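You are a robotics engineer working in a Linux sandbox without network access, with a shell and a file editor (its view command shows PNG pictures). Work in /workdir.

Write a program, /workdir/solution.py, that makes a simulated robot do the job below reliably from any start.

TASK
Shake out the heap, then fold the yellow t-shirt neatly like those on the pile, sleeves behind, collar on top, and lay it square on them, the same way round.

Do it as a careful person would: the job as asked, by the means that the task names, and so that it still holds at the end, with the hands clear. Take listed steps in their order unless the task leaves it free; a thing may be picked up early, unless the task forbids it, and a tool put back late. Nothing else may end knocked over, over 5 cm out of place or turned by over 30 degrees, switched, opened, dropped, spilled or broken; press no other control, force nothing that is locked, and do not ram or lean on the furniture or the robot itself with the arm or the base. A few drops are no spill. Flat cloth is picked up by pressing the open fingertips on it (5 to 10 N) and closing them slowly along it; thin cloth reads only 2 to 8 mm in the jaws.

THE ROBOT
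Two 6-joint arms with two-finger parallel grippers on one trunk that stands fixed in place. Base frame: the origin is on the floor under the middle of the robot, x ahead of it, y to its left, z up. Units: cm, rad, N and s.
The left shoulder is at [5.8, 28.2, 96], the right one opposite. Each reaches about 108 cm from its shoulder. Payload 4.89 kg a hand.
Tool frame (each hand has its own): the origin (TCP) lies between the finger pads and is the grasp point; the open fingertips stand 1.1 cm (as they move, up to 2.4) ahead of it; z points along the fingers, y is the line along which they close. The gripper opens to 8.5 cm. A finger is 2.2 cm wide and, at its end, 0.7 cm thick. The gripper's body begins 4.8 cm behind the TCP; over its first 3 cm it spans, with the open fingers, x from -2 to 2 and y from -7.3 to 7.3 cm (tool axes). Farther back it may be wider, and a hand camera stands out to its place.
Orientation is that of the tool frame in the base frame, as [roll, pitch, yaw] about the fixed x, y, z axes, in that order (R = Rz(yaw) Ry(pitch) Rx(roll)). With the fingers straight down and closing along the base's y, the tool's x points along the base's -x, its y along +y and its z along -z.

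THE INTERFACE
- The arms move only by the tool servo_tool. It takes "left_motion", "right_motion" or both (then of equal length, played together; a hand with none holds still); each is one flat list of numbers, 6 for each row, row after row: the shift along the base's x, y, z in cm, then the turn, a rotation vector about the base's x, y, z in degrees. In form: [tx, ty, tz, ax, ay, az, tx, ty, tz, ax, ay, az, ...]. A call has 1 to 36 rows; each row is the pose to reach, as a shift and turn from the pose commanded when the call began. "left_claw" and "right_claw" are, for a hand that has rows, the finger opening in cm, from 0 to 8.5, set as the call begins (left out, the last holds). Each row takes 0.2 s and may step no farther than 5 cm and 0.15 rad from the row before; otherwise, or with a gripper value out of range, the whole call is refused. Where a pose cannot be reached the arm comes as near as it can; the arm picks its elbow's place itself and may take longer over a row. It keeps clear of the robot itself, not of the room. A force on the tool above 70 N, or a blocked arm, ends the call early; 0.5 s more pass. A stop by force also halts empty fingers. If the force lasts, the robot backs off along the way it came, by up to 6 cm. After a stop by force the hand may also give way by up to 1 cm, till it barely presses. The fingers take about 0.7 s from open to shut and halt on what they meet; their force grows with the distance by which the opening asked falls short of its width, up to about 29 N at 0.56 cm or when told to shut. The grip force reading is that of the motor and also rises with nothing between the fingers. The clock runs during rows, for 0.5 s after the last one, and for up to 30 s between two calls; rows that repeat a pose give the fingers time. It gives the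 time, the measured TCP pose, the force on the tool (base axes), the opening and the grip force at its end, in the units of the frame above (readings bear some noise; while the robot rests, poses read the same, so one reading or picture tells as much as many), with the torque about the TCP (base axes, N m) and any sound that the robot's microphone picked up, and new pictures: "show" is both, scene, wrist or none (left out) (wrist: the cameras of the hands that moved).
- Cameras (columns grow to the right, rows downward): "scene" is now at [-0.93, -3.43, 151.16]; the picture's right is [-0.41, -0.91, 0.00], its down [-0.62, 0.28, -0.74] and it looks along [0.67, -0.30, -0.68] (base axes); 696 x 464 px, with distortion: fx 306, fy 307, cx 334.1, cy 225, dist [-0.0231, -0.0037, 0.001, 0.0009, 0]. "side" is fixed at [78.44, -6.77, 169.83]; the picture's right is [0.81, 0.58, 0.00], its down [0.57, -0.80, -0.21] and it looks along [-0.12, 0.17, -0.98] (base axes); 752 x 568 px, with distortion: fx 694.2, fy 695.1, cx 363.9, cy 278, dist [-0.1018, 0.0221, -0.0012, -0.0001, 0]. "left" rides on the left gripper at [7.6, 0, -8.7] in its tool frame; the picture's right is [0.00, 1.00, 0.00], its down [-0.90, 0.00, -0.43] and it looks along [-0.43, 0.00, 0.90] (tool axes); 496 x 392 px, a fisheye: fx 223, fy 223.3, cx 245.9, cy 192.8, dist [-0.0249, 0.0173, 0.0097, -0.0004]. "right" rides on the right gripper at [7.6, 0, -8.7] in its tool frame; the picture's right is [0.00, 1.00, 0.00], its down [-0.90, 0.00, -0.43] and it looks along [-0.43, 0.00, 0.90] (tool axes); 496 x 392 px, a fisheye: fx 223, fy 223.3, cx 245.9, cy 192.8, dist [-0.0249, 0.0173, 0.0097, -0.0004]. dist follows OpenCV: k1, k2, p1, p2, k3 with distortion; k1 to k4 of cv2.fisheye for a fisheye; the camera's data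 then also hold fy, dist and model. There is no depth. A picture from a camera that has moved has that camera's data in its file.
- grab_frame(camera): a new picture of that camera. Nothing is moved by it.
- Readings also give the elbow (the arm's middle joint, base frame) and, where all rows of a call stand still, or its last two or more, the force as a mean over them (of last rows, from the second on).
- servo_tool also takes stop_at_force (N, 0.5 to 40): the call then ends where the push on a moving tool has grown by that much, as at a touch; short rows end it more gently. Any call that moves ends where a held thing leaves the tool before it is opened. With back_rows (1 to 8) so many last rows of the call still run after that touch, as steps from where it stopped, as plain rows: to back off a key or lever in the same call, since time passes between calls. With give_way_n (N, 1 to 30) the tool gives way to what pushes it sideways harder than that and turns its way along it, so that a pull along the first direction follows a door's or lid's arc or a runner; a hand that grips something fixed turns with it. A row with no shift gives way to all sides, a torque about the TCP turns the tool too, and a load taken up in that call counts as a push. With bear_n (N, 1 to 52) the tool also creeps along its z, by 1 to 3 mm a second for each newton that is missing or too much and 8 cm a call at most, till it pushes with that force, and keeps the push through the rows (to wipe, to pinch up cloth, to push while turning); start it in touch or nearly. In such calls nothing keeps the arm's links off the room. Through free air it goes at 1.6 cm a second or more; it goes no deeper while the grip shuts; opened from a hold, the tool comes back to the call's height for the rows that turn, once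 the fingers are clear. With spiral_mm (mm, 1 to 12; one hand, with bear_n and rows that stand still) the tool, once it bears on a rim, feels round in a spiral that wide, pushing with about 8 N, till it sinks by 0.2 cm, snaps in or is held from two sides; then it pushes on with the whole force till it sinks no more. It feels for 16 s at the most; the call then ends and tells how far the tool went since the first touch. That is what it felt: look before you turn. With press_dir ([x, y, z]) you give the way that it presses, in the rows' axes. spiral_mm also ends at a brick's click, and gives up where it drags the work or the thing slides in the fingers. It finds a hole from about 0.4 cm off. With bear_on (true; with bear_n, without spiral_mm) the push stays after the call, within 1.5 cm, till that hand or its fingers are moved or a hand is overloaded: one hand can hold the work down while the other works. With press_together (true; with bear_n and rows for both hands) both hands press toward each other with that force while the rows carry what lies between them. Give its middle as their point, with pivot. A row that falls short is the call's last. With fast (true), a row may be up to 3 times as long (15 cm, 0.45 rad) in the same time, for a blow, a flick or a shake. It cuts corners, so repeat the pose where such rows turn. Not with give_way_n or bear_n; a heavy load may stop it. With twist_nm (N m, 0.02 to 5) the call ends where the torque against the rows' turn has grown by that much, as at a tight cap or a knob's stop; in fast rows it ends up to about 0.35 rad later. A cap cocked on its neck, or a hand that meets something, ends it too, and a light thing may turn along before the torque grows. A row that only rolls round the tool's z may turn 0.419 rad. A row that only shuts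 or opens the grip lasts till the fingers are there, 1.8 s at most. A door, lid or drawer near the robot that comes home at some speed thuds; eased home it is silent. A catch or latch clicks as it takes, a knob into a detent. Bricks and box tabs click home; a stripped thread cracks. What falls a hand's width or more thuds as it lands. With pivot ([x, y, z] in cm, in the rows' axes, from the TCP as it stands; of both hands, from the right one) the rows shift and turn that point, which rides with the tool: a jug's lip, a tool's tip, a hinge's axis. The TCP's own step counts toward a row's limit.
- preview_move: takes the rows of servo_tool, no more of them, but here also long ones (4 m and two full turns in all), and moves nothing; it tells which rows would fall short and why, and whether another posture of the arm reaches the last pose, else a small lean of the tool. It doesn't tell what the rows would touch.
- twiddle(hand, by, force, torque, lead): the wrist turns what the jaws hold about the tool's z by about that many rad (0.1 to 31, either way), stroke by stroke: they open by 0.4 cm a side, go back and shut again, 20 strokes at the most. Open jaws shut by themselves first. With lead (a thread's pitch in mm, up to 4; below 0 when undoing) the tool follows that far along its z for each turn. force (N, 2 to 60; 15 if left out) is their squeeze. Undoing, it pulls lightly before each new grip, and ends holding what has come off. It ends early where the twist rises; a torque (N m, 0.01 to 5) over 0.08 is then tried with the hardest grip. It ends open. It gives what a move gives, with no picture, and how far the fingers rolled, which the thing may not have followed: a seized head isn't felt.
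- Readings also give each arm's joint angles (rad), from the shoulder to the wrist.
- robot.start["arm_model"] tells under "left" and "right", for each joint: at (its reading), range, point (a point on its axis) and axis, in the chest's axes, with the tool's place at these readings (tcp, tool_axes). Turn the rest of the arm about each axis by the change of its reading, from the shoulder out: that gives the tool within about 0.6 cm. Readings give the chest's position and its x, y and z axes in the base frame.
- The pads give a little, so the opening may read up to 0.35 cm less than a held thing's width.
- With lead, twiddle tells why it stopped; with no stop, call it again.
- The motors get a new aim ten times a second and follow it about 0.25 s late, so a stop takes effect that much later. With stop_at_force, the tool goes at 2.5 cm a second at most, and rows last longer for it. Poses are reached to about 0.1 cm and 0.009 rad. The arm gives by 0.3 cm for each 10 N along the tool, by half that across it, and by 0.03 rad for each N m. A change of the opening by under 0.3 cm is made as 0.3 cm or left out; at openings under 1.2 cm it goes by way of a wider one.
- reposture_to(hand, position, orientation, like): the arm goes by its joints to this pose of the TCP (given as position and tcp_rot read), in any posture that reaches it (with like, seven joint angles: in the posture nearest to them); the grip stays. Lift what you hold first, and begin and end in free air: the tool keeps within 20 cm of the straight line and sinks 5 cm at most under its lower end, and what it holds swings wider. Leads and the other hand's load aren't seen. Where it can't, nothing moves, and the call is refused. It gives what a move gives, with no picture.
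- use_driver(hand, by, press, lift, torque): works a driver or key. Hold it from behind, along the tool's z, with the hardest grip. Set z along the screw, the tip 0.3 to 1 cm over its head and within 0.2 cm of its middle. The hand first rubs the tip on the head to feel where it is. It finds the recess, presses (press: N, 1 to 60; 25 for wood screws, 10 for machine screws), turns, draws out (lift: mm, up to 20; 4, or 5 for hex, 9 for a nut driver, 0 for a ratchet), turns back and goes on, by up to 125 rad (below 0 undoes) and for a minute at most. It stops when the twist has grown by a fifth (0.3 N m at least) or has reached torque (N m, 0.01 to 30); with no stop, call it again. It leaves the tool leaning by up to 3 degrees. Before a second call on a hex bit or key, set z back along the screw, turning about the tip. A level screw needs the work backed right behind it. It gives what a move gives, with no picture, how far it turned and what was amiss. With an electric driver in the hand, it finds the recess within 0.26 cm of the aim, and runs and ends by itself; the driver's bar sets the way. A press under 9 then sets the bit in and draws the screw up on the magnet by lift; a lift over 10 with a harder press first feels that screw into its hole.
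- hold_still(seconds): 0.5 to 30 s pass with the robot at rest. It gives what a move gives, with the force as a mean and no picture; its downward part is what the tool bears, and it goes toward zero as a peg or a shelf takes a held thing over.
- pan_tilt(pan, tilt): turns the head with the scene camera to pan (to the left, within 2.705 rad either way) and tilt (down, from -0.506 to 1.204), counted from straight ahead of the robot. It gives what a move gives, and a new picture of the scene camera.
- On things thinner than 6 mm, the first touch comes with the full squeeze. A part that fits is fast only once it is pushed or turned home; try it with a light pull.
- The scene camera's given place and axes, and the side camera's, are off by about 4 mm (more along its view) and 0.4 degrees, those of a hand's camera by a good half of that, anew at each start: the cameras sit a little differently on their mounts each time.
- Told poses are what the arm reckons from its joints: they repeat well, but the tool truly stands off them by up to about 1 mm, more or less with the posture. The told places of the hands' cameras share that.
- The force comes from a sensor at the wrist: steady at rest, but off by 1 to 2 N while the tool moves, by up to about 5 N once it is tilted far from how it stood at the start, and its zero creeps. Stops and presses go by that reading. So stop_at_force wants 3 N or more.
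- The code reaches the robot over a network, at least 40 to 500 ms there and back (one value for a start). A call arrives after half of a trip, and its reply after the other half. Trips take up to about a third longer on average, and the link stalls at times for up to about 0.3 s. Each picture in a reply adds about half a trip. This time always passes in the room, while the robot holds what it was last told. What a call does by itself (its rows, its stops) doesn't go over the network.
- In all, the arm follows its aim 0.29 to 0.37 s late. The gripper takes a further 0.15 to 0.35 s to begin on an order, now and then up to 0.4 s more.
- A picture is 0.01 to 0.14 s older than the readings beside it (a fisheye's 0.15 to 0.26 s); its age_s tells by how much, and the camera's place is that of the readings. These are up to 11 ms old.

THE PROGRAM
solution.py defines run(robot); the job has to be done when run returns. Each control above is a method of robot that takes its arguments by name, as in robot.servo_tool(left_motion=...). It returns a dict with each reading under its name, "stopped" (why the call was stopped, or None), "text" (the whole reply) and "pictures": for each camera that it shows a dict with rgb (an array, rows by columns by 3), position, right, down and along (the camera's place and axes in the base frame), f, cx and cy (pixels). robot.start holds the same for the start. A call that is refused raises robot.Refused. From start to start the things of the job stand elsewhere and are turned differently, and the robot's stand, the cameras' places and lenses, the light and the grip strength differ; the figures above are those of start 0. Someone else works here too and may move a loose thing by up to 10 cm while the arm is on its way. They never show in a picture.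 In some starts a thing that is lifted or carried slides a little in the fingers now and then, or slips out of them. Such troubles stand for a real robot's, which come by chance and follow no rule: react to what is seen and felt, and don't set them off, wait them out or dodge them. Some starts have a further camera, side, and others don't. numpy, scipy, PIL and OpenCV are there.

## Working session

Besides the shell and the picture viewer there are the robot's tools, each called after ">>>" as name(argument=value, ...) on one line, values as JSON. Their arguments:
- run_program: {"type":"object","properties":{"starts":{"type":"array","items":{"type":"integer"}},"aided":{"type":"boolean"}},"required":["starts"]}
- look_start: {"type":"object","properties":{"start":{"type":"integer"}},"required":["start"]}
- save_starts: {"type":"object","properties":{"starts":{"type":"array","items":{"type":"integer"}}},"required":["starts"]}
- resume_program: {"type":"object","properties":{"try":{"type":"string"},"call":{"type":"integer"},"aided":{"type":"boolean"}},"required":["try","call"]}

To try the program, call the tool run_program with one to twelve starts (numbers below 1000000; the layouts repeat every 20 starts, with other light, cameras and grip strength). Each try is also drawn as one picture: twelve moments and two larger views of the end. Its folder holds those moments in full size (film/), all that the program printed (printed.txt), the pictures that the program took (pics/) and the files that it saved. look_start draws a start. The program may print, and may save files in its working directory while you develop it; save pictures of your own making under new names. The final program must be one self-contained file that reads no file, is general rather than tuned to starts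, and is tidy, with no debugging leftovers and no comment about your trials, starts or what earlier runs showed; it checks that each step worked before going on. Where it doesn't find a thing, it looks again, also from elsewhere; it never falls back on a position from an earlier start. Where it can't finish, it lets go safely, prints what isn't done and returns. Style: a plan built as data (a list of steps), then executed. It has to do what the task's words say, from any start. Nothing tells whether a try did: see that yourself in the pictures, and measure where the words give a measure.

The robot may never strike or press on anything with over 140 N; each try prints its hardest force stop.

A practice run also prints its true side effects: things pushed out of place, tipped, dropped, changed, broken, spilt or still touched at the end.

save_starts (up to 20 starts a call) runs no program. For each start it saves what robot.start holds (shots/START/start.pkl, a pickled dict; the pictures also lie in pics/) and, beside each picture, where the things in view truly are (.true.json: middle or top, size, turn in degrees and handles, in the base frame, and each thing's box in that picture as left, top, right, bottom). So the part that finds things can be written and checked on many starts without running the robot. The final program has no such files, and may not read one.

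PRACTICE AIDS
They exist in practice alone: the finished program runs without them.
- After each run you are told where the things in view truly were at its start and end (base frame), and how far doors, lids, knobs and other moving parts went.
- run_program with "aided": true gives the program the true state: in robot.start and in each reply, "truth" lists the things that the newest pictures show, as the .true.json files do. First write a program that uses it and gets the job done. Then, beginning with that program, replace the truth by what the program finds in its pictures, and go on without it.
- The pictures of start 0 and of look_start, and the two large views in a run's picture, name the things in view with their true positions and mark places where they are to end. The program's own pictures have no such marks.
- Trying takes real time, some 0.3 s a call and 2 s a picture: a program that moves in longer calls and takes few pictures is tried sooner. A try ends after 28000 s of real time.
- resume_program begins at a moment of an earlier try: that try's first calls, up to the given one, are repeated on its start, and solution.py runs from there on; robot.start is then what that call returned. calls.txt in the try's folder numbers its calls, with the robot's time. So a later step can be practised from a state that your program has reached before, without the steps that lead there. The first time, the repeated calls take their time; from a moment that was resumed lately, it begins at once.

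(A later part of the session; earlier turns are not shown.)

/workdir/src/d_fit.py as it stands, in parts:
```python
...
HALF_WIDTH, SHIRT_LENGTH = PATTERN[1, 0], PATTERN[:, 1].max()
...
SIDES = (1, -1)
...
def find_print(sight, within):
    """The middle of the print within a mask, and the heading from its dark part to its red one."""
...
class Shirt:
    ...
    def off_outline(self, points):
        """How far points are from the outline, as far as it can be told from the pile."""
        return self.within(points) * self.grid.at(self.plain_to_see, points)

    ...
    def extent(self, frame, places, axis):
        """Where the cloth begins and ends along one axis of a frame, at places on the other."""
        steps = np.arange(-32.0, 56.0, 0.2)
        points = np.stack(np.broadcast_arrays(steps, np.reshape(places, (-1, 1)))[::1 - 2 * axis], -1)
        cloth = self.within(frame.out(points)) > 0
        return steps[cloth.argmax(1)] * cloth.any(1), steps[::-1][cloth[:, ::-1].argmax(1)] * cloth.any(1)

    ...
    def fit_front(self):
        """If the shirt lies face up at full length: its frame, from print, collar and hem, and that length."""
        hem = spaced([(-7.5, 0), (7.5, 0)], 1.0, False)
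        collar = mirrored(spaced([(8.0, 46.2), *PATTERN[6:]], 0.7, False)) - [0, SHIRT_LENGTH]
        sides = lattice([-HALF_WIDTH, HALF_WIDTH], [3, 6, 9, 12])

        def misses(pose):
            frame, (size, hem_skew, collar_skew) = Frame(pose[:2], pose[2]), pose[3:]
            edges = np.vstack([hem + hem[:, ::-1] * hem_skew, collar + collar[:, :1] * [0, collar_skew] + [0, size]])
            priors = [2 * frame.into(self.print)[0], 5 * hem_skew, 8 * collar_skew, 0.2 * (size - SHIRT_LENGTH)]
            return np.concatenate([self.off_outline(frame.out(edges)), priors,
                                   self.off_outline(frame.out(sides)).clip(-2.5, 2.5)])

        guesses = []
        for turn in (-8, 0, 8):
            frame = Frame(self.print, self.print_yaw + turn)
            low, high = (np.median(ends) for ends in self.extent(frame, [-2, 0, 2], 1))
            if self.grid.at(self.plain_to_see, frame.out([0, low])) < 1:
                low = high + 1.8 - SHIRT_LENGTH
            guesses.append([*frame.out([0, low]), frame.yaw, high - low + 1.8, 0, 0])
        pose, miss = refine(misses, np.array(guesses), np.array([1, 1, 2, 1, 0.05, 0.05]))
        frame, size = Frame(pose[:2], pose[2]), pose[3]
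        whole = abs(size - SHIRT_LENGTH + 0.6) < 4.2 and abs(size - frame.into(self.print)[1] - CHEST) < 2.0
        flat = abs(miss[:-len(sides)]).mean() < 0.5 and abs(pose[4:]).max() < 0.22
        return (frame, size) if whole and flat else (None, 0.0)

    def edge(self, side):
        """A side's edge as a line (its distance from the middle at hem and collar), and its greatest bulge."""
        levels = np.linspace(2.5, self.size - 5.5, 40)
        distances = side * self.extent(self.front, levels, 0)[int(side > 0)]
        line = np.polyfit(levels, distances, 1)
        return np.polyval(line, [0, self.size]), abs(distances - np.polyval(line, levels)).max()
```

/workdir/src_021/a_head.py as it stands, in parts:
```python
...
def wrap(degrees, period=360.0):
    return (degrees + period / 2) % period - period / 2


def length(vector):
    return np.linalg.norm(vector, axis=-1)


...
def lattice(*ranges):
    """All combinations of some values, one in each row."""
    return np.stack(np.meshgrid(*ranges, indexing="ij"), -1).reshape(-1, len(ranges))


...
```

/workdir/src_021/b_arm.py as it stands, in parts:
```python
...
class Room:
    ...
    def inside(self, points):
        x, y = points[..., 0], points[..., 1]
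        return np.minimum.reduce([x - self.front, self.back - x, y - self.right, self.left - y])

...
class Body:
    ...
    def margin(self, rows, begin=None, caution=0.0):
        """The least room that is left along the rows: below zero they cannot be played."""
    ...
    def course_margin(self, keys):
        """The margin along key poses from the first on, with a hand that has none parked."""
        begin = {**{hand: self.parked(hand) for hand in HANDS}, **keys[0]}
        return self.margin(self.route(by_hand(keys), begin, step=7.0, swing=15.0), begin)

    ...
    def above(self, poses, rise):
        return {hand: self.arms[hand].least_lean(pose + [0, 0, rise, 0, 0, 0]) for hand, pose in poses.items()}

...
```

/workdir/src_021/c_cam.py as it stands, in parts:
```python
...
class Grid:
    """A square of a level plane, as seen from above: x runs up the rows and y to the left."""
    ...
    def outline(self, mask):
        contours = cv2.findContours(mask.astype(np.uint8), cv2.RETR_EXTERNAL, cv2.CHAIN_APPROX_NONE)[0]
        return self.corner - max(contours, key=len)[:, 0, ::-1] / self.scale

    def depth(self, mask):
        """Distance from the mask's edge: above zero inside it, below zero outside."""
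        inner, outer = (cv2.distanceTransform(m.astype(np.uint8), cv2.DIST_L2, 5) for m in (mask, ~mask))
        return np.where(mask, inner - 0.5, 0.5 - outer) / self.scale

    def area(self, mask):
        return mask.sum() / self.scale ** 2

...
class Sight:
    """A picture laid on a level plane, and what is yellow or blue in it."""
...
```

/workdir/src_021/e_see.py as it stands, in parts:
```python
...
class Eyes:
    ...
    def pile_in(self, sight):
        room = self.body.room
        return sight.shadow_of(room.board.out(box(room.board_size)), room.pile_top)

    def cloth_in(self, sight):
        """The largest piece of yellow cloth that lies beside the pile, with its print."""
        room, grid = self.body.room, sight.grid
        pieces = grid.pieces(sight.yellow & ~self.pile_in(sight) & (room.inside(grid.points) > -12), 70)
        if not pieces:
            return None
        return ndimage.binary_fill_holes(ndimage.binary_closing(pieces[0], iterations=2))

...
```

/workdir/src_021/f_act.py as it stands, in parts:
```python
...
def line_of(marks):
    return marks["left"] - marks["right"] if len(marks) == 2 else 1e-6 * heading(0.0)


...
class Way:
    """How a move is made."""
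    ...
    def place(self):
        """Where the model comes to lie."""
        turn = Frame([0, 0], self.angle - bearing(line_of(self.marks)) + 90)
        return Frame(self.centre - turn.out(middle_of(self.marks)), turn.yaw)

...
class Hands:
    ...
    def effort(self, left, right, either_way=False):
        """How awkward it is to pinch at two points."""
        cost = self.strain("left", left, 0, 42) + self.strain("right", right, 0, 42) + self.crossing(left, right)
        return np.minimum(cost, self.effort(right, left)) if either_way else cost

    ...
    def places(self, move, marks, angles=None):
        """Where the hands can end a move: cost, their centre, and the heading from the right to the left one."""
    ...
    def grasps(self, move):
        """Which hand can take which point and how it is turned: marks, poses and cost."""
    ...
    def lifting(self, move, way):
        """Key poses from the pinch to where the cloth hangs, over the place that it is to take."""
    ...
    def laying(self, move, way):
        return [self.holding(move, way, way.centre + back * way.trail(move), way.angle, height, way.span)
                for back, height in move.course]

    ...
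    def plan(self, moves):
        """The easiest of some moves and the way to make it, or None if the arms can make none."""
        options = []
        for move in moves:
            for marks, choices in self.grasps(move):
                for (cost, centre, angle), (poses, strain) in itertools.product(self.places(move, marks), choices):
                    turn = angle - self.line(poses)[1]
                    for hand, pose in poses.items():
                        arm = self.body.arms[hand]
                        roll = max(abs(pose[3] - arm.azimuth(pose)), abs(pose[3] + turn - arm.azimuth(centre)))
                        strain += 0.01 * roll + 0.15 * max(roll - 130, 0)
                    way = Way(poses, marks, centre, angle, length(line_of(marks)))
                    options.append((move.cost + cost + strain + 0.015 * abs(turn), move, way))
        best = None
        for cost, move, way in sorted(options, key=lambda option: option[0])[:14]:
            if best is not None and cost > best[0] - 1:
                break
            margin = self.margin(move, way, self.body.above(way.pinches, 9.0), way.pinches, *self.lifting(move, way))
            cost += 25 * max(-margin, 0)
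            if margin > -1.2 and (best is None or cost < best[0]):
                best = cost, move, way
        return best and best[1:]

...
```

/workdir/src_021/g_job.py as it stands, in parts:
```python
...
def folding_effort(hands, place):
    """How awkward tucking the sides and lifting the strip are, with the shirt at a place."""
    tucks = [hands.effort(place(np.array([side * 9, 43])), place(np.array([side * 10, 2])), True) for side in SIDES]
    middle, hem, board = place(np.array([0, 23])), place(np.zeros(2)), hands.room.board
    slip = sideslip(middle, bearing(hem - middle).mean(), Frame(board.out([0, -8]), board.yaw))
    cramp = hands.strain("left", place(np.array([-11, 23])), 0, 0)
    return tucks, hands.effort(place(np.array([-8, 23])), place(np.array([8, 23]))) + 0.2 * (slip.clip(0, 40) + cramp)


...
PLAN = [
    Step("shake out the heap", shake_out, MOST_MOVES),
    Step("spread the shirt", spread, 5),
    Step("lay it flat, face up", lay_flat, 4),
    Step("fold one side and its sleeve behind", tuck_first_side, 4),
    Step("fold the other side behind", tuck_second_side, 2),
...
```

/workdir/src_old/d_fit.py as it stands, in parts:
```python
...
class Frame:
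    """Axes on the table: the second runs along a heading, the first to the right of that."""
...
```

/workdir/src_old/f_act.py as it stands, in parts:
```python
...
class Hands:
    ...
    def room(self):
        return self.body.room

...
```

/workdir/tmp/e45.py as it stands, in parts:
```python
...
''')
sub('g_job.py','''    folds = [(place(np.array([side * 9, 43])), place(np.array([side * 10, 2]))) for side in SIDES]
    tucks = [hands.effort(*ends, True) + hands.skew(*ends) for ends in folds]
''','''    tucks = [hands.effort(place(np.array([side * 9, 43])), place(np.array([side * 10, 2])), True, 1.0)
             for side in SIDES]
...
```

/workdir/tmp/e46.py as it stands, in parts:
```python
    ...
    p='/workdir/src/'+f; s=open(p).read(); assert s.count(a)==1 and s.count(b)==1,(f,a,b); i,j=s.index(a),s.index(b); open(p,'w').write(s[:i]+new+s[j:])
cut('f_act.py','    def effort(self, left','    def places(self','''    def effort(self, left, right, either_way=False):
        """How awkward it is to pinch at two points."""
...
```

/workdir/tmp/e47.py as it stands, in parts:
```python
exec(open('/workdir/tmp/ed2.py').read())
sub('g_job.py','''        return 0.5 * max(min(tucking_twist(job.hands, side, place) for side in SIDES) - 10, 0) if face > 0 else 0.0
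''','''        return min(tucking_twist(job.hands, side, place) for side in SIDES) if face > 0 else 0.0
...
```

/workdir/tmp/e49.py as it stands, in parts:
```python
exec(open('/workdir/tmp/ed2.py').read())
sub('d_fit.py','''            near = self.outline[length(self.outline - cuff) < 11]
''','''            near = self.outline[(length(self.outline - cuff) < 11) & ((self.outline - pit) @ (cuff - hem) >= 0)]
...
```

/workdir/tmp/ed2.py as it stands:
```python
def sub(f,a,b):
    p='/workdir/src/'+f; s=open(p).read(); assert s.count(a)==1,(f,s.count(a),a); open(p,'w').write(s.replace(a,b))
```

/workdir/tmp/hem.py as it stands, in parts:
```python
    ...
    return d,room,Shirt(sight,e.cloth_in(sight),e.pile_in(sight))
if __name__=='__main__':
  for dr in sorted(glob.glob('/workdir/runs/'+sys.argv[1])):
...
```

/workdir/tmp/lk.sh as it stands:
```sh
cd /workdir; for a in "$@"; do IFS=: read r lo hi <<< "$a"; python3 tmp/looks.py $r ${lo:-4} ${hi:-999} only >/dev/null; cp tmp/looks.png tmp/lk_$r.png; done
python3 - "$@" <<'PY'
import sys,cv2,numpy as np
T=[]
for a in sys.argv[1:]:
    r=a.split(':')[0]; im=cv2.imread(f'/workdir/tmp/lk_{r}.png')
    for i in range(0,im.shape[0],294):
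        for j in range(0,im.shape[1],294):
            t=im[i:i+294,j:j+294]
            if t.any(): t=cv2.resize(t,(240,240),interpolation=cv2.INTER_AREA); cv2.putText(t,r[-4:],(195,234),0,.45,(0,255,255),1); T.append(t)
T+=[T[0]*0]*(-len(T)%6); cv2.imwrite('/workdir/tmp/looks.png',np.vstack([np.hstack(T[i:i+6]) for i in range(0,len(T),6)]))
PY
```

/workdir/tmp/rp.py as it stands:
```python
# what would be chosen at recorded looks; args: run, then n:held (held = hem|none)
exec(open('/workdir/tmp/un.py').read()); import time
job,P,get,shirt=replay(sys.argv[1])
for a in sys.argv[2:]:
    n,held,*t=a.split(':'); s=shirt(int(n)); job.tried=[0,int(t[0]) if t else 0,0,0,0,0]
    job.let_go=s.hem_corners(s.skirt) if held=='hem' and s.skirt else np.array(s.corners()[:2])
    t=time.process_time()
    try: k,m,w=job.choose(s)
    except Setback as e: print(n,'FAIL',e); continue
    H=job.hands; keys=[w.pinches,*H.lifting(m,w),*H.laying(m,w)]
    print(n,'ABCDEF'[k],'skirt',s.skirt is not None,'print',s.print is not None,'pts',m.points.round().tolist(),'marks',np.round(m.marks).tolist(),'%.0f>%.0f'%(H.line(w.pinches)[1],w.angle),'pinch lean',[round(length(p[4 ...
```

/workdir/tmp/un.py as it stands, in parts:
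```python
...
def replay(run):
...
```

```bash
cd /workdir && cat tmp/looks.py; cat src/a_head.py; nproc; cat tmp/ed2.py
```

```text
exec(open('/workdir/tmp/un.py').read())
run=sys.argv[1]; lo,hi=(int(sys.argv[2]),int(sys.argv[3])) if len(sys.argv)>3 else (4,9999)
k=int(run.split('start')[1]); F=pile_truth(k); P=pics(run); ims=[]
for n in sorted({p['n'] for p in P}):
    if not lo<=n<=hi: continue
    ps=[p for p in P if p['n']==n]
    low=[p for p in ps if p['position'][2]<103]
    if low:
        continue
    def score(p):
        s=Sight(Grid(p['position'][:2]+0,50,1),p,74.9); m=s.yellow&(length(s.grid.points-F.origin)>20)
        return (m.sum()/(1+length(s.grid.points[m].mean(0)-p['position'][:2])/20),s.grid.points[m].mean(0)) if m.any() else (0,p['position'][:2])
    p=max(ps,key=lambda p:score(p)[0]); g=Grid(score(p)[1],42,3.5); s=Sight(g,p,74.9)
    im=s.image.clip(0,255).astype(np.uint8)[...,::-1].copy(); im[~s.seen]//=2
    nxt=[q for q in P if q['n']==min([q['n'] for q in P if q['n']>n],default=-1) and q['position'][2]<103]
    for q in nxt:
        x=-(0.43*q['along']+0.9*q['down']); z=0.9*q['along']-0.43*q['down']; tcp=q['position']-7.6*x+8.7*z
        cv2.line(im,px(g,tcp[:2]+1.6*z[:2]-2*q['right'][:2]),px(g,tcp[:2]+1.6*z[:2]+2*q['right'][:2]),(255,0,0) if q['cam']=='left' else (0,0,255),2)
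    if not nxt and len(sys.argv)>4: continue
    cv2.putText(im,f"{n} {p['cam']} {g.corner[0]-42:.0f},{g.corner[1]-42:.0f}",(3,14),0,.45,(255,255,255),1); ims.append(im)
cv2.imwrite('/workdir/tmp/looks.png',tile(ims,5 if len(ims)>12 else 4)); print(len(ims))
"""Shakes out a t-shirt, folds it and lays it on the pile of folded ones.

The shirt is spread face up, each side is tucked under along a line from hem to
shoulder, and the strip is lifted by its middle, so that the hem falls behind the
chest, and laid on the pile. After each move a hand's camera shows how it lies.

Lengths are in cm and angles in degrees, in the base frame. A hand's pose is
[x, y, z, yaw, tilt x, tilt y]: the fingers point down and close across the
heading `yaw`, and then the whole hand leans so that they point toward `tilt`.
"""
import heapq
import itertools
from contextlib import suppress
from dataclasses import dataclass, replace

import cv2
import numpy as np
from scipy import ndimage, optimize
from scipy.spatial.transform import Rotation

HANDS = ("left", "right")


class Setback(Exception):
    """A step did not work; another look may find a way on."""


def heading(degrees):
    angle = np.radians(degrees)
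    return np.stack([np.cos(angle), np.sin(angle)], -1)


def bearing(vector):
    vector = np.asarray(vector)
    return np.degrees(np.arctan2(vector[..., 1], vector[..., 0]))


def wrap(degrees, period=360.0):
    return (degrees + period / 2) % period - period / 2


def length(vector):
    return np.linalg.norm(vector, axis=-1)


def unit(vector):
    return vector / (length(vector)[..., None] + 1e-9)


def across(vector):
    """The vector turned a quarter to the left."""
    return np.stack([-vector[..., 1], vector[..., 0]], -1)


def lattice(*ranges):
    """All combinations of some values, one in each row."""
    return np.stack(np.meshgrid(*ranges, indexing="ij"), -1).reshape(-1, len(ranges))


def at_height(points, height):
    return np.concatenate([points, np.full(np.shape(points)[:-1] + (1,), height)], -1)


def spaced(polygon, gap, closed=True):
    """Points evenly along a polygon's edges."""
    corners = np.vstack([polygon, polygon[:1]]) if closed else np.asarray(polygon)
    run = np.concatenate([[0], np.cumsum(length(np.diff(corners, axis=0)))])
    marks = np.linspace(0, run[-1], max(int(run[-1] / gap), 3), endpoint=not closed)
    return np.stack([np.interp(marks, run, corners[:, k]) for k in range(2)], 1)


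def box(size):
    return np.array([(-1, -1), (1, -1), (1, 1), (-1, 1)]) * np.asarray(size) / 2


class Frame:
    """Axes on the table: the second runs along a heading, the first to the right of that."""

    def __init__(self, origin, yaw):
        self.origin, self.yaw = np.asarray(origin, float), float(yaw)
        self.axes = np.array([-across(heading(yaw)), heading(yaw)])

    def out(self, points):
        return self.origin + np.asarray(points, float) @ self.axes

    def into(self, points):
        return (points - self.origin) @ self.axes.T

2
def sub(f,a,b):
    p='/workdir/src/'+f; s=open(p).read(); assert s.count(a)==1,(f,s.count(a),a); open(p,'w').write(s.replace(a,b))
```

```bash
cd /workdir && cat > tmp/cache_looks.py <<'EOF'
exec(open('/workdir/tmp/un.py').read())
import zlib
out=[]
for d in sorted(glob.glob('/workdir/runs/019*')+glob.glob('/workdir/runs/02*'))[int(sys.argv[1])::2]:
    run=os.path.basename(d)
    try: job,P,get,shirt=replay(run)
    except Exception as e: print(run,'no room',e); continue
    ns=sorted({p['n'] for p in P})
    for n in ns:
        ps=[p for p in P if p['n']==n]
        if n<8 or any(p['position'][2]<103 for p in ps): continue
        best=None
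        for p in ps:
            s=Sight(Grid(p['position'][:2],60,1),p,74.5); m=job.eyes.cloth_in(s)
            if m is None: continue
            c=s.grid.points[m].mean(0); sc=m.sum()/(1+length(c-p['position'][:2])/20)
            if best is None or sc>best[0]: best=sc,p,c
        if best is None: continue
        _,p,c=best
        s=Sight(Grid(c,48,4),p,74.5); m=job.eyes.cloth_in(s)
        if m is None or s.grid.depth(np.pad(s.seen[1:-1,1:-1],1))[m].min()<=0.7: continue
        pr,py=find_print(s,m)
        if py is None: continue
        out.append(dict(run=run,n=n,cam=p['cam'],c=c,mask=np.packbits(m),pile=np.packbits(job.eyes.pile_in(s)&s.yellow),pr=pr,py=py,im=cv2.imencode('.jpg',s.image.clip(0,255).astype(np.uint8)[...,::-1])[1]))
    print(run,len(out),flush=True)
pickle.dump(out,open(f'/workdir/tmp/looks_{sys.argv[1]}.pkl','wb'))
EOF
(OMP_NUM_THREADS=1 python3 tmp/cache_looks.py 0 > tmp/c0.log 2>&1 &  OMP_NUM_THREADS=1 python3 tmp/cache_looks.py 1 > tmp/c1.log 2>&1; wait); tail -n 30 tmp/c0.log tmp/c1.log | cut -c1-100
```

```text
==> tmp/c0.log <==
019_start1000 3
019_start1002 3
019_start1008 6
019_start1012 9
019_start1015 12
019_start1018 15
020_start1003 18
020_start1005 28
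020_start1009 31
020_start1014 45
020_start1019 48
020_start1053 53
021_start2000 56
021_start2003 59
021_start2010 62
021_start2012 65
021_start2014 68
021_start2019 74

==> tmp/c1.log <==
019_start1001 3
019_start1006 6
019_start1010 15
019_start1013 15
019_start1016 18
019_start1033 38
020_start1004 41
020_start1007 44
020_start1011 47
020_start1017 50
020_start1022 53
020_start1073 62
021_start2001 63
021_start2006 65
021_start2011 69
021_start2013 72
021_start2016 74
021_start2033 76
```

```bash
cd /workdir && cp -r src src_021b 2>/dev/null; python3 - <<'EOF'
exec(open('/workdir/tmp/ed2.py').read())
sub('d_fit.py','''        sides = lattice([-HALF_WIDTH, HALF_WIDTH], [3, 6, 9, 12])
''','''        reaches = np.ravel(self.extent(Frame(self.print, self.print_yaw), -8, 0))
        open_sides = lattice(HALF_WIDTH * np.sign(reaches[abs(reaches) > 14]), [3, 6, 9, 12])
''')
sub('d_fit.py','''            return np.concatenate([self.off_outline(frame.out(edges)), priors,
                                   self.off_outline(frame.out(sides)).clip(-2.5, 2.5)])
''','''            return np.concatenate([self.off_outline(frame.out(open_sides)).clip(-2.5, 2.5),
                                   self.off_outline(frame.out(edges)), priors])
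''')
sub('d_fit.py','abs(miss[:-len(sides)]).mean()','abs(miss[len(open_sides):]).mean()')
EOF
cat > tmp/fitcmp.py <<'EOF'
import glob,pickle,sys,numpy as np
def load(d):
    g={}; exec(''.join(open(f).read() for f in sorted(glob.glob(d+'/*.py'))),g); return g
def make(g,L):
    S=g['Shirt'].__new__(g['Shirt']); S.grid=G=g['Grid'](L['c'],48,4); un=lambda b:np.unpackbits(b).reshape(G.size,G.size)>0
    S.mask=un(L['mask']); S.depth,S.area=G.depth(S.mask),G.area(S.mask); S.plain_to_see=(-G.depth(un(L['pile']))-0.5).clip(0,1)
    S.outline=g['spaced'](G.outline(S.mask),0.5); S.print,S.print_yaw=L['pr'],L['py']; S.front,S.size=S.fit_front(); return S
def desc(S): return None if S.front is None else np.array([S.size,*[v for k in (-1,1) for v in (*S.edge(k)[0],S.edge(k)[1])]])
LOOKS=sorted(sum([pickle.load(open(f'/workdir/tmp/looks_{k}.pkl','rb')) for k in (0,1)],[]),key=lambda L:(L['run'],L['n']))
if __name__=='__main__':
    A,B=load('/workdir/src_021'),load('/workdir/src')
    np.set_printoptions(precision=1,suppress=True,linewidth=200)
    for L in LOOKS:
        a,b=desc(make(A,L)),desc(make(B,L))
        if (a is None)!=(b is None) or a is not None and abs(a-b).max()>0.5: print(L['run'],L['n'],a,'->',b)
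    print(len(LOOKS))
EOF
python3 tmp/fitcmp.py
```

```text
019_start1000 85 [49.5 10.3  9.6  0.2  9.1 11.8  0.4] -> [49.6  8.8  9.9  0.3 10.5 11.8  0.3]
019_start1001 83 [48.3  9.5  9.3  0.3 10.2 10.4  0.3] -> [48.3 10.2  9.2  0.3  9.5 10.5  0.4]
019_start1008 114 [48.9 10.4  9.5  0.3  9.5 10.2  0.4] -> [49.   9.   9.7  0.2 10.9 10.   0.4]
019_start1010 191 [48.9  9.  10.5  0.3 11.4  9.6  0.3] -> [49.  10.4 10.3  0.3 10.2  9.7  0.4]
020_start1003 82 [49.8 10.   9.8  0.3  9.3 10.7  0.4] -> [49.8  9.2 10.1  0.2 10.  10.3  0.4]
020_start1014 111 [48.5 12.2  9.2  0.3  8.  12.6  0.8] -> [48.6 10.1  9.   0.4 10.1 12.7  0.8]
020_start1014 121 [48.7 12.1  8.8  0.2  7.3 12.3  0.3] -> [48.8 10.6  8.8  0.3  8.8 12.3  0.2]
020_start1073 171 [48.7 10.3 10.5  0.3  9.3 10.2  0.4] -> [48.7  9.5 10.7  0.3 10.1 10.   0.5]
020_start1073 269 [49.  15.9 21.8  5.5  6.9 14.7 20.7] -> [49.2 16.  21.8  5.3  6.6 14.9 21.3]
021_start2000 135 [49.4 15.4 23.   6.5  9.1 11.1  0.4] -> [49.4 15.9 23.1  6.5  8.4 11.1  0.4]
021_start2014 114 [48.3 11.9  9.9  0.6  8.  10.3  0.3] -> [48.4  9.6  9.9  0.4 10.4 10.2  0.2]
021_start2019 115 [49.2 10.   9.7  0.4  9.4  9.8  0.2] -> [49.4  9.1 10.2  0.4 10.3  9.4  0.2]
150
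```

```bash
cd /workdir && cat tmp/dryall.sh; python3 tmp/dry.py '[13]' ; python3 - <<'EOF'
exec(open('/workdir/tmp/ed2.py').read())
sub('g_job.py','''    tucks = [hands.effort(place(np.array([side * 9, 43])), place(np.array([side * 10, 2])), True) for side in SIDES]
''','''    folds = [(place(np.array([side * 9, 43])), place(np.array([side * 10, 2]))) for side in SIDES]
    tucks = [hands.effort(*fold, True) + 8 * (3 - hands.room.inside(fold[0])).clip(0) for fold in folds]
''')
EOF
python3 tmp/dry.py '[13]'; python3 tmp/rp.py 021_start2013 74:none; python3 tmp/rp.py 021_start2033 73:none;  python3 tmp/rp.py 020_start1073 132:none 148:hem 309:none 323:hem; ls tmp/dry*.png; python3 -c "
import pickle
for r in ('021_start2013','021_start2033','020_start1073','020_start1053'):
    d=pickle.load(open(f'/workdir/tmp/room_{r}.pkl','rb')); d.pop('clutter'); print(d)"
```

```text
cd /workdir; (python3 tmp/dry.py 'range(0,10)' > tmp/d0.txt 2>&1 &  python3 tmp/dry.py 'range(10,20)' > tmp/d1.txt 2>&1; wait); cat tmp/d0.txt tmp/d1.txt | sed -E 's/ [0-9.]+s( |$)/ /g'; python3 -c "
import cv2,numpy as np
cv2.imwrite('/workdir/tmp/dry.png',np.vstack([cv2.imread('/workdir/tmp/dry0.png'),cv2.imread('/workdir/tmp/dry10.png')]))"
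13 188 A -7>-10 [0/0] L18/0 m1.0 0.5s | B 69>75 [0/0 0/0] L36/30 m0.3 0.4s | Ch 75>52 [0/10 0/0] L42/18 m0.0 16.4s | D 145>82 [7/5 30/25] L48/0 m0.1 27.5s | E 82>83 [0/0 0/20] L20/12 m2.3 0.1s | F -8>76 [0/0 22/45] L45/45 m0.2 1.4s | at [70. 40.] sw0.0 r12.0 c24 0,45 0,45 0,45 0,45 0,45 0,45 0,45 0,45 0,44 0,44 0,44 0,44 0,44 0,45 tw [0, 15]
13 216 A -7>-10 [0/0] L18/0 m1.0 0.5s | B 69>75 [0/0 0/0] L36/30 m0.3 0.4s | B 112>82 [22/0 0/29] L54/54 m0.0 13.3s | B 120>82 [0/0 22/45] L66/54 m0.1 13.4s | B 120>82 [0/0 22/45] L66/54 m0.1 13.3s | B 120>82 [0/0 22/45] L66/54 m0.1 12.5s | A -66>-20 [0/0] L30/0 m0.8 12.1s
74 B skirt True print True pts [[99.0, 63.0], [85.0, 21.0]] marks [[-22, 34], [22, 34]] 72>75 pinch lean [25, 45] to [82. 46.] yaw -15 m0.3 14s
73 B skirt True print True pts [[95.0, 64.0], [88.0, 20.0]] marks [[-22, 34], [22, 34]] 80>82 pinch lean [20, 45] to [81. 45.] yaw -8 m0.4 16s
132 B skirt True print True pts [[97.0, 67.0], [91.0, 20.0]] marks [[-22, 34], [22, 34]] 82>82 pinch lean [10, 45] to [82. 45.] yaw -8 m0.3 14s
148 D skirt True print True pts [[47.0, 43.0], [79.0, 21.0]] marks [[10.0, 2.0], [10.0, 41.0]] 145>90 pinch lean [0, 30] to [70. 39.] yaw -90 m-1.0 25s
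309 B skirt True print True pts [[96.0, 67.0], [91.0, 19.0]] marks [[-22, 34], [22, 34]] 84>82 pinch lean [10, 45] to [82. 45.] yaw -8 m0.4 13s
323 C skirt True print True pts [[71.0, 21.0], [91.0, 40.0]] marks [[14.0, 42.0], [-14.0, 42.0]] 45>105 pinch lean [0, 0] to [65. 37.] yaw 15 m0.1 35s
tmp/dry  .png
tmp/dry.png
tmp/dry0.png
tmp/dry1.png
tmp/dry10.png
tmp/dry14.png
tmp/dry15.png
tmp/dry].png
{'height': 73.6, 'front': np.float64(21.815529164945772), 'back': np.float64(103.78801198109622), 'right': np.float64(19.648521846972514), 'left': np.float64(168.62100466312296), 'board': (array([43.05177057, 60.38476326]), -14.225959777832031), 'board_size': array([23.53024358, 28.47248282]), 'pile_top': np.float64(78.60000000000001)}
{'height': 73.6, 'front': np.float64(21.39415704042978), 'back': np.float64(102.84120770747558), 'right': np.float64(19.810620929629167), 'left': np.float64(168.25767159667498), 'board': (array([42.61768237, 60.53414626]), -14.470291137695312), 'board_size': array([23.48853446, 28.44705067]), 'pile_top': np.float64(79.2)}
{'height': 73.6, 'front': np.float64(22.2880186231084), 'back': np.float64(103.49218661175067), 'right': np.float64(19.486051012881447), 'left': np.float64(166.6902190015237), 'board': (array([43.39010262, 60.08813501]), -14.191093444824219), 'board_size': array([23.59076527, 28.20416799]), 'pile_top': np.float64(78.6)}
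{'height': 73.6, 'front': np.float64(21.487830421118904), 'back': np.float64(103.02244999813536), 'right': np.float64(19.548235670622297), 'left': np.float64(167.58285524763875), 'board': (array([42.75514021, 60.31554546]), -14.349327087402344), 'board_size': array([23.56105784, 28.53461958]), 'pile_top': np.float64(79.0)}
```

```bash
cd /workdir && cat > tmp/cand.py <<'EOF'
exec(open('/workdir/tmp/un.py').read()); import time
job,P,get,shirt=replay(sys.argv[1]); s=shirt(int(sys.argv[2])); H=job.hands; b=job.body
for m in PLAN[int(sys.argv[3])].moves(job,s):
    for marks,choices in H.grasps(m):
        poses,strain=min(choices,key=lambda c:c[1])
        print('move cost',m.cost,'marks',{h:v.round().tolist() for h,v in marks.items()},'strain %.0f'%strain,{h:p.round().tolist() for h,p in poses.items()})
        for cost,centre,angle in H.places(m,marks):
            w=Way(poses,marks,centre,angle,length(line_of(marks)))
            keys=[b.above(poses,9.0),poses,*H.lifting(m,w),*H.laying(m,w)]
            ms=[round(float(b.course_margin(keys[i:i+2])),1) for i in range(len(keys)-1)]
            print('   %.0f'%cost,w.place().out([0,23.5]).round(),'yaw %.0f'%wrap(w.place().yaw),'m %.1f'%H.margin(m,w,*keys[:-len(m.course)]),ms)
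EOF
python3 tmp/cand.py 021_start2013 74 2;  python3 tmp/cand.py 020_start1073 323 3
```

```text
move cost 0 marks {'right': [16.0, 2.0], 'left': [-16.0, 2.0]} strain 1 {'right': [58.0, 38.0, 76.0, 74.0, 4.0, 14.0], 'left': [66.0, 67.0, 76.0, 74.0, 0.0, 0.0]}
   106 [53. 35.] yaw -8 m -2.3 [1.0, 1.0, 1.0, 1.8, 0.9, 0.9, 1.0, -2.3]
   108 [71. 41.] yaw -30 m -1.9 [1.0, 1.0, 1.0, 1.1, 0.9, 0.9, 1.6, -1.9]
   109 [54. 38.] yaw 0 m -2.3 [1.0, 1.0, 1.0, 1.1, 0.9, 0.9, 1.5, -2.3]
   110 [55. 37.] yaw -8 m -2.3 [1.0, 1.0, 1.0, 0.8, 0.8, 1.0, 1.2, -2.3]
   111 [57. 35.] yaw -8 m -2.3 [1.0, 1.0, 1.0, 1.0, 0.8, 0.8, 1.1, -2.3]
   111 [55. 35.] yaw -8 m -2.3 [1.0, 1.0, 1.0, 2.0, 2.0, 2.1, 1.7, -2.3]
   112 [58. 38.] yaw 0 m -2.3 [1.0, 1.0, 1.0, 1.2, 1.2, 1.1, 1.1, -2.3]
   113 [70. 39.] yaw -22 m -2.3 [1.0, 1.0, 1.0, 0.9, 0.9, 1.9, 1.7, -2.3]
move cost 25 marks {'right': [16.0, 2.0], 'left': [-16.0, 2.0]} strain 1 {'right': [58.0, 38.0, 76.0, 74.0, 4.0, 14.0], 'left': [66.0, 67.0, 76.0, 74.0, 0.0, 0.0]}
   91 [73. 41.] yaw -30 m -0.4 [1.0, 1.0, 1.0, 1.1, 1.1, 1.6, 1.6, -0.4]
   91 [75. 41.] yaw -30 m 0.9 [1.0, 1.0, 1.0, 1.8, 0.9, 0.9, 1.1, 1.0]
   104 [71. 41.] yaw -30 m -1.9 [1.0, 1.0, 1.0, 1.8, 1.3, 1.1, 1.1, -1.9]
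   104 [75. 38.] yaw -15 m -1.9 [1.0, 1.0, 1.0, 1.5, 0.9, 0.9, 2.1, -1.9]
   105 [72. 39.] yaw -22 m -1.9 [1.0, 1.0, 1.0, 1.0, 0.8, 0.8, 0.9, -1.9]
   105 [53. 35.] yaw -8 m -2.3 [1.0, 1.0, 1.0, 1.2, 1.2, 2.6, 1.7, -2.3]
   106 [75. 36.] yaw -15 m -1.9 [1.0, 1.0, 1.0, 2.7, 0.8, 0.8, 1.6, -1.9]
   108 [73. 39.] yaw -30 m 0.1 [1.0, 1.0, 1.0, 1.3, 1.3, 1.3, 2.3, 0.1]
move cost 0.0 marks {'left': [10.0, 2.0], 'right': [10.0, 41.0]} strain 4 {'left': [47.0, 42.0, 76.0, 146.0, -0.0, 0.0], 'right': [79.0, 21.0, 76.0, -11.0, 29.0, -6.0]}
   100 [70. 40.] yaw -90 m -1.1 [0.8, 0.8, 1.1, 1.1, 1.9, 1.7, 1.5, 1.5, 1.5, 1.7, 2.0, -1.1]
   112 [72. 40.] yaw -90 m 0.4 [0.8, 0.8, 1.1, 1.1, 1.3, 1.1, 0.4, 0.4, 0.9, 0.9, 1.5, 0.4]
   114 [70. 42.] yaw -90 m -2.1 [0.8, 0.8, 1.1, 1.1, 1.4, 1.4, 0.7, 0.7, 1.0, 1.0, 1.5, -2.1]
   121 [72. 42.] yaw -90 m -0.8 [0.8, 0.8, 1.1, 1.1, 1.1, 1.2, -0.9, -0.8, 1.9, 1.9, 1.4, 0.0]
   122 [66. 42.] yaw -90 m -2.5 [0.8, 0.8, 1.1, 1.1, 1.0, 0.9, 0.9, 1.2, 1.2, 1.3, 0.1, -2.5]
   124 [72. 42.] yaw -97 m 0.8 [0.8, 0.8, 1.1, 1.1, 1.9, 1.0, 1.0, 1.1, 1.2, 1.2, 1.3, 1.8]
   126 [68. 42.] yaw -90 m -2.1 [0.8, 0.8, 1.1, 1.1, 2.0, 1.9, 1.0, 1.0, 1.7, 1.7, 1.1, -2.1]
   128 [72. 40.] yaw -97 m 0.8 [0.8, 0.8, 1.1, 1.1, 2.3, 1.6, 1.1, 1.1, 1.9, 1.8, 1.8, 1.8]
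move cost 0.0 marks {'right': [10.0, 2.0], 'left': [10.0, 41.0]} strain 5 {'left': [80.0, 21.0, 76.0, 146.0, -0.0, 0.0], 'right': [48.0, 42.0, 76.0, 131.0, -26.0, 30.0]}
   79 [56. 31.] yaw 0 m -1.2 [-0.0, -0.8, -1.2, 0.6, 0.6, 0.6, 0.6, 0.4, 0.5, 1.0, 1.3]
   79 [61. 33.] yaw 8 m -1.2 [-0.0, -0.8, -1.2, 0.5, 0.5, 0.5, 0.5, 0.4, 0.4, 0.8, 2.1]
   83 [60. 31.] yaw 0 m -1.2 [-0.0, -0.8, -1.2, 0.5, 0.5, 0.3, 0.3, 0.8, 0.9, 0.9, 1.7]
   83 [69. 33.] yaw 8 m -1.2 [-0.0, -0.8, -1.2, 0.5, 0.5, 0.2, 0.6, 0.4, 0.4, 0.9, 1.3]
   84 [65. 33.] yaw 8 m -1.2 [-0.0, -0.8, -1.2, 0.6, 0.6, 1.1, 1.4, 0.5, 0.5, 1.2, 2.1]
   87 [63. 33.] yaw 8 m -1.2 [-0.0, -0.8, -1.2, 0.6, 0.8, 0.7, 0.7, 0.5, 0.5, 1.0, 2.3]
   87 [67. 33.] yaw 8 m -1.2 [-0.0, -0.8, -1.2, 0.4, 0.4, 0.6, 0.4, 0.4, 0.4, 1.0, 1.8]
   89 [66. 31.] yaw 0 m -1.2 [-0.0, -0.8, -1.2, 0.3, 0.3, 0.6, 0.6, 0.6, 0.3, 0.3, 1.6]
```

```bash
cd /workdir && cat > tmp/rej.py <<'EOF'
exec(open('/workdir/tmp/un.py').read())
for run,ns in (('021_start2013',[91]),('021_start2033',[89]),('020_start1073',[148,269,323]),('020_start1053',None)):
    job,P,get,shirt=replay(run)
    if ns is None: ns=[L['n'] for k in (0,1) for L in pickle.load(open(f'/workdir/tmp/looks_{k}.pkl','rb')) if L['run']==run]
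    for n in ns:
        s=shirt(n)
        print(run,n,[(f.out([0,23.5]).round(1).tolist(),round(wrap(f.yaw))) if f else None for f in (s.front,s.skirt)], s.print.round(1), round(s.print_yaw), round(s.size,1))
EOF
python3 tmp/rej.py; bash tmp/lk.sh 020_start1053:150 >/dev/null 2>&1
```

```text
021_start2013 91 [([69.4, 36.0], -41), None] [69.2 36.4] -41 45.2
021_start2033 89 [None, ([67.7, 34.7], -41)] [68.7 33.6] -41 0.0
020_start1073 148 [([70.6, 38.6], -35), ([70.4, 38.0], -37)] [70.7 38.6] -32 46.1
020_start1073 269 [([64.2, 38.6], -44), None] [67.3 35.6] -44 49.2
020_start1073 323 [([70.4, 38.7], -34), ([70.7, 37.9], -36)] [71.1 38.7] -33 46.2
020_start1053 21 [None, None] [75.2 46.2] -93 0.0
020_start1053 135 [None, None] [33.7 43. ] -141 0.0
020_start1053 253 [([69.9, 37.8], -36), ([69.4, 37.0], -38)] [70.2 39.5] -35 44.9
020_start1053 266 [([69.6, 41.3], -89), ([69.3, 41.2], -94)] [70.6 39.3] -90 47.8
020_start1053 274 [([71.2, 40.5], -91), ([77.1, 40.4], -91)] [71.2 38.3] -87 46.7
```

View /workdir/tmp/looks.png

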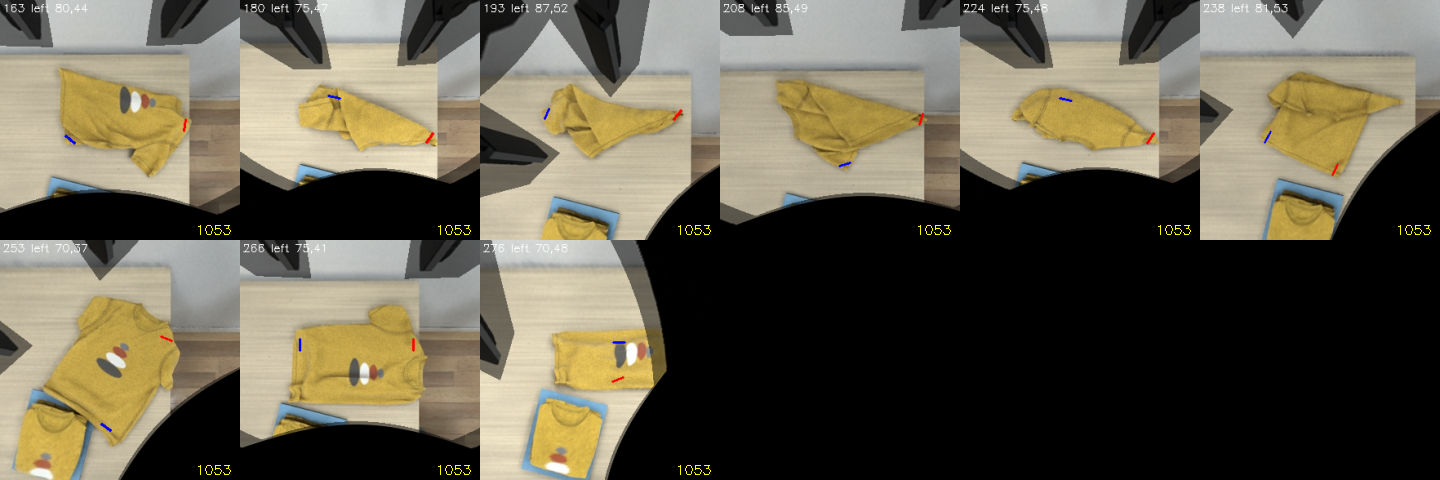

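```bash
cd /workdir && python3 - <<'EOF'
exec(open('/workdir/tmp/ed2.py').read())
sub('g_job.py','8 * (3 - hands.room.inside(fold[0])).clip(0)','2 * (1.5 - hands.room.inside(fold[0])).clip(0)')
sub('f_act.py','''        for cost, move, way in sorted(options, key=lambda option: option[0])[:14]:
            if best is not None and cost > best[0] - 1:
''','''        for rank, (cost, move, way) in enumerate(sorted(options, key=lambda option: option[0])[:70]):
            if best is not None and (cost > best[0] - 1 or rank > 30):
''')
EOF
python3 tmp/cand.py 021_start2013 74 2 | head -9 & python3 tmp/cand.py 021_start2033 73 2 | head -9; wait;  (python3 tmp/rp.py 021_start2013 74:none; python3 tmp/rp.py 021_start2033 73:none) &  python3 tmp/rp.py 020_start1073 132:none 148:hem 309:none 323:hem; wait
```

```text
move cost 0 marks {'right': [16.0, 2.0], 'left': [-16.0, 2.0]} strain 0 {'right': [58.0, 31.0, 76.0, 82.0, 0.0, 0.0], 'left': [63.0, 61.0, 76.0, 82.0, 0.0, 0.0]}
   100 [66. 39.] yaw -30 m -2.9 [0.3, 0.3, 1.6, 1.7, 1.7, 1.3, 1.1, -2.9]
   102 [70. 37.] yaw -22 m -2.9 [0.3, 0.3, 1.6, 0.9, 0.9, 1.6, 1.3, -2.9]
   104 [67. 39.] yaw -38 m -2.5 [0.3, 0.3, 1.6, 1.6, 1.0, 1.0, 1.5, 1.5, -2.5]
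   104 [70. 39.] yaw -30 m -2.5 [0.3, 0.3, 1.6, 2.3, 0.6, 0.6, 1.3, -2.5]
   105 [70. 37.] yaw -30 m -2.5 [0.3, 0.3, 1.6, 1.8, 0.6, 0.6, 2.0, -2.5]
   106 [68. 39.] yaw -30 m -2.5 [0.3, 0.3, 1.6, 1.1, 1.1, 1.1, 1.1, -2.5]
   108 [66. 37.] yaw -30 m -2.9 [0.3, 0.3, 1.6, 1.4, 1.2, 1.2, 1.1, -2.9]
   108 [71. 39.] yaw -38 m 0.3 [0.3, 0.3, 1.6, 1.4, 1.2, 0.6, 0.6, 1.4, 1.1]
move cost 0 marks {'right': [16.0, 2.0], 'left': [-16.0, 2.0]} strain 1 {'right': [58.0, 38.0, 76.0, 74.0, 4.0, 14.0], 'left': [66.0, 67.0, 76.0, 74.0, 0.0, 0.0]}
   100 [71. 39.] yaw -30 m -1.9 [1.0, 1.0, 1.0, 1.3, 0.9, 0.9, 1.0, -1.9]
   105 [71. 37.] yaw -30 m -1.9 [1.0, 1.0, 1.0, 1.3, 0.8, 0.8, 1.6, -1.9]
   105 [69. 38.] yaw -38 m -0.3 [1.0, 1.0, 1.0, 1.4, 0.9, 0.9, 1.1, -0.3]
   106 [67. 38.] yaw -38 m -1.9 [1.0, 1.0, 1.0, 1.1, 1.1, 1.3, 1.3, -1.9]
   106 [53. 35.] yaw -8 m -2.3 [1.0, 1.0, 1.0, 1.8, 0.9, 0.9, 1.0, -2.3]
   106 [67. 39.] yaw -30 m -2.3 [1.0, 1.0, 1.0, 1.6, 1.6, 1.3, 1.3, -2.3]
   106 [70. 37.] yaw -22 m -2.3 [1.0, 1.0, 1.0, 1.1, 1.1, 1.5, 1.7, -2.3]
   108 [71. 41.] yaw -30 m -1.9 [1.0, 1.0, 1.0, 1.1, 0.9, 0.9, 1.6, -1.9]
74 C skirt True print True pts [[58.0, 38.0], [66.0, 67.0]] marks [[16.0, 2.0], [-16.0, 2.0]] 74>52 pinch lean [15, 0] to [69. 38.] yaw -38 m-0.3 14s
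73 C skirt True print True pts [[58.0, 31.0], [63.0, 61.0]] marks [[16.0, 2.0], [-16.0, 2.0]] 82>52 pinch lean [0, 0] to [71. 39.] yaw -38 m0.3 13s
132 C skirt True print True pts [[61.0, 32.0], [66.0, 62.0]] marks [[16.0, 2.0], [-16.0, 2.0]] 82>52 pinch lean [5, 0] to [70. 38.] yaw -38 m-0.1 14s
148 D skirt True print True pts [[47.0, 43.0], [79.0, 21.0]] marks [[10.0, 2.0], [10.0, 41.0]] 145>90 pinch lean [0, 30] to [72. 39.] yaw -90 m0.1 24s
309 C skirt True print True pts [[60.0, 32.0], [64.0, 62.0]] marks [[16.0, 2.0], [-16.0, 2.0]] 83>52 pinch lean [5, 0] to [70. 38.] yaw -38 m-0.1 13s
323 D skirt True print True pts [[47.0, 42.0], [80.0, 21.0]] marks [[10.0, 2.0], [10.0, 41.0]] 146>90 pinch lean [0, 30] to [72. 40.] yaw -90 m0.4 27s
```

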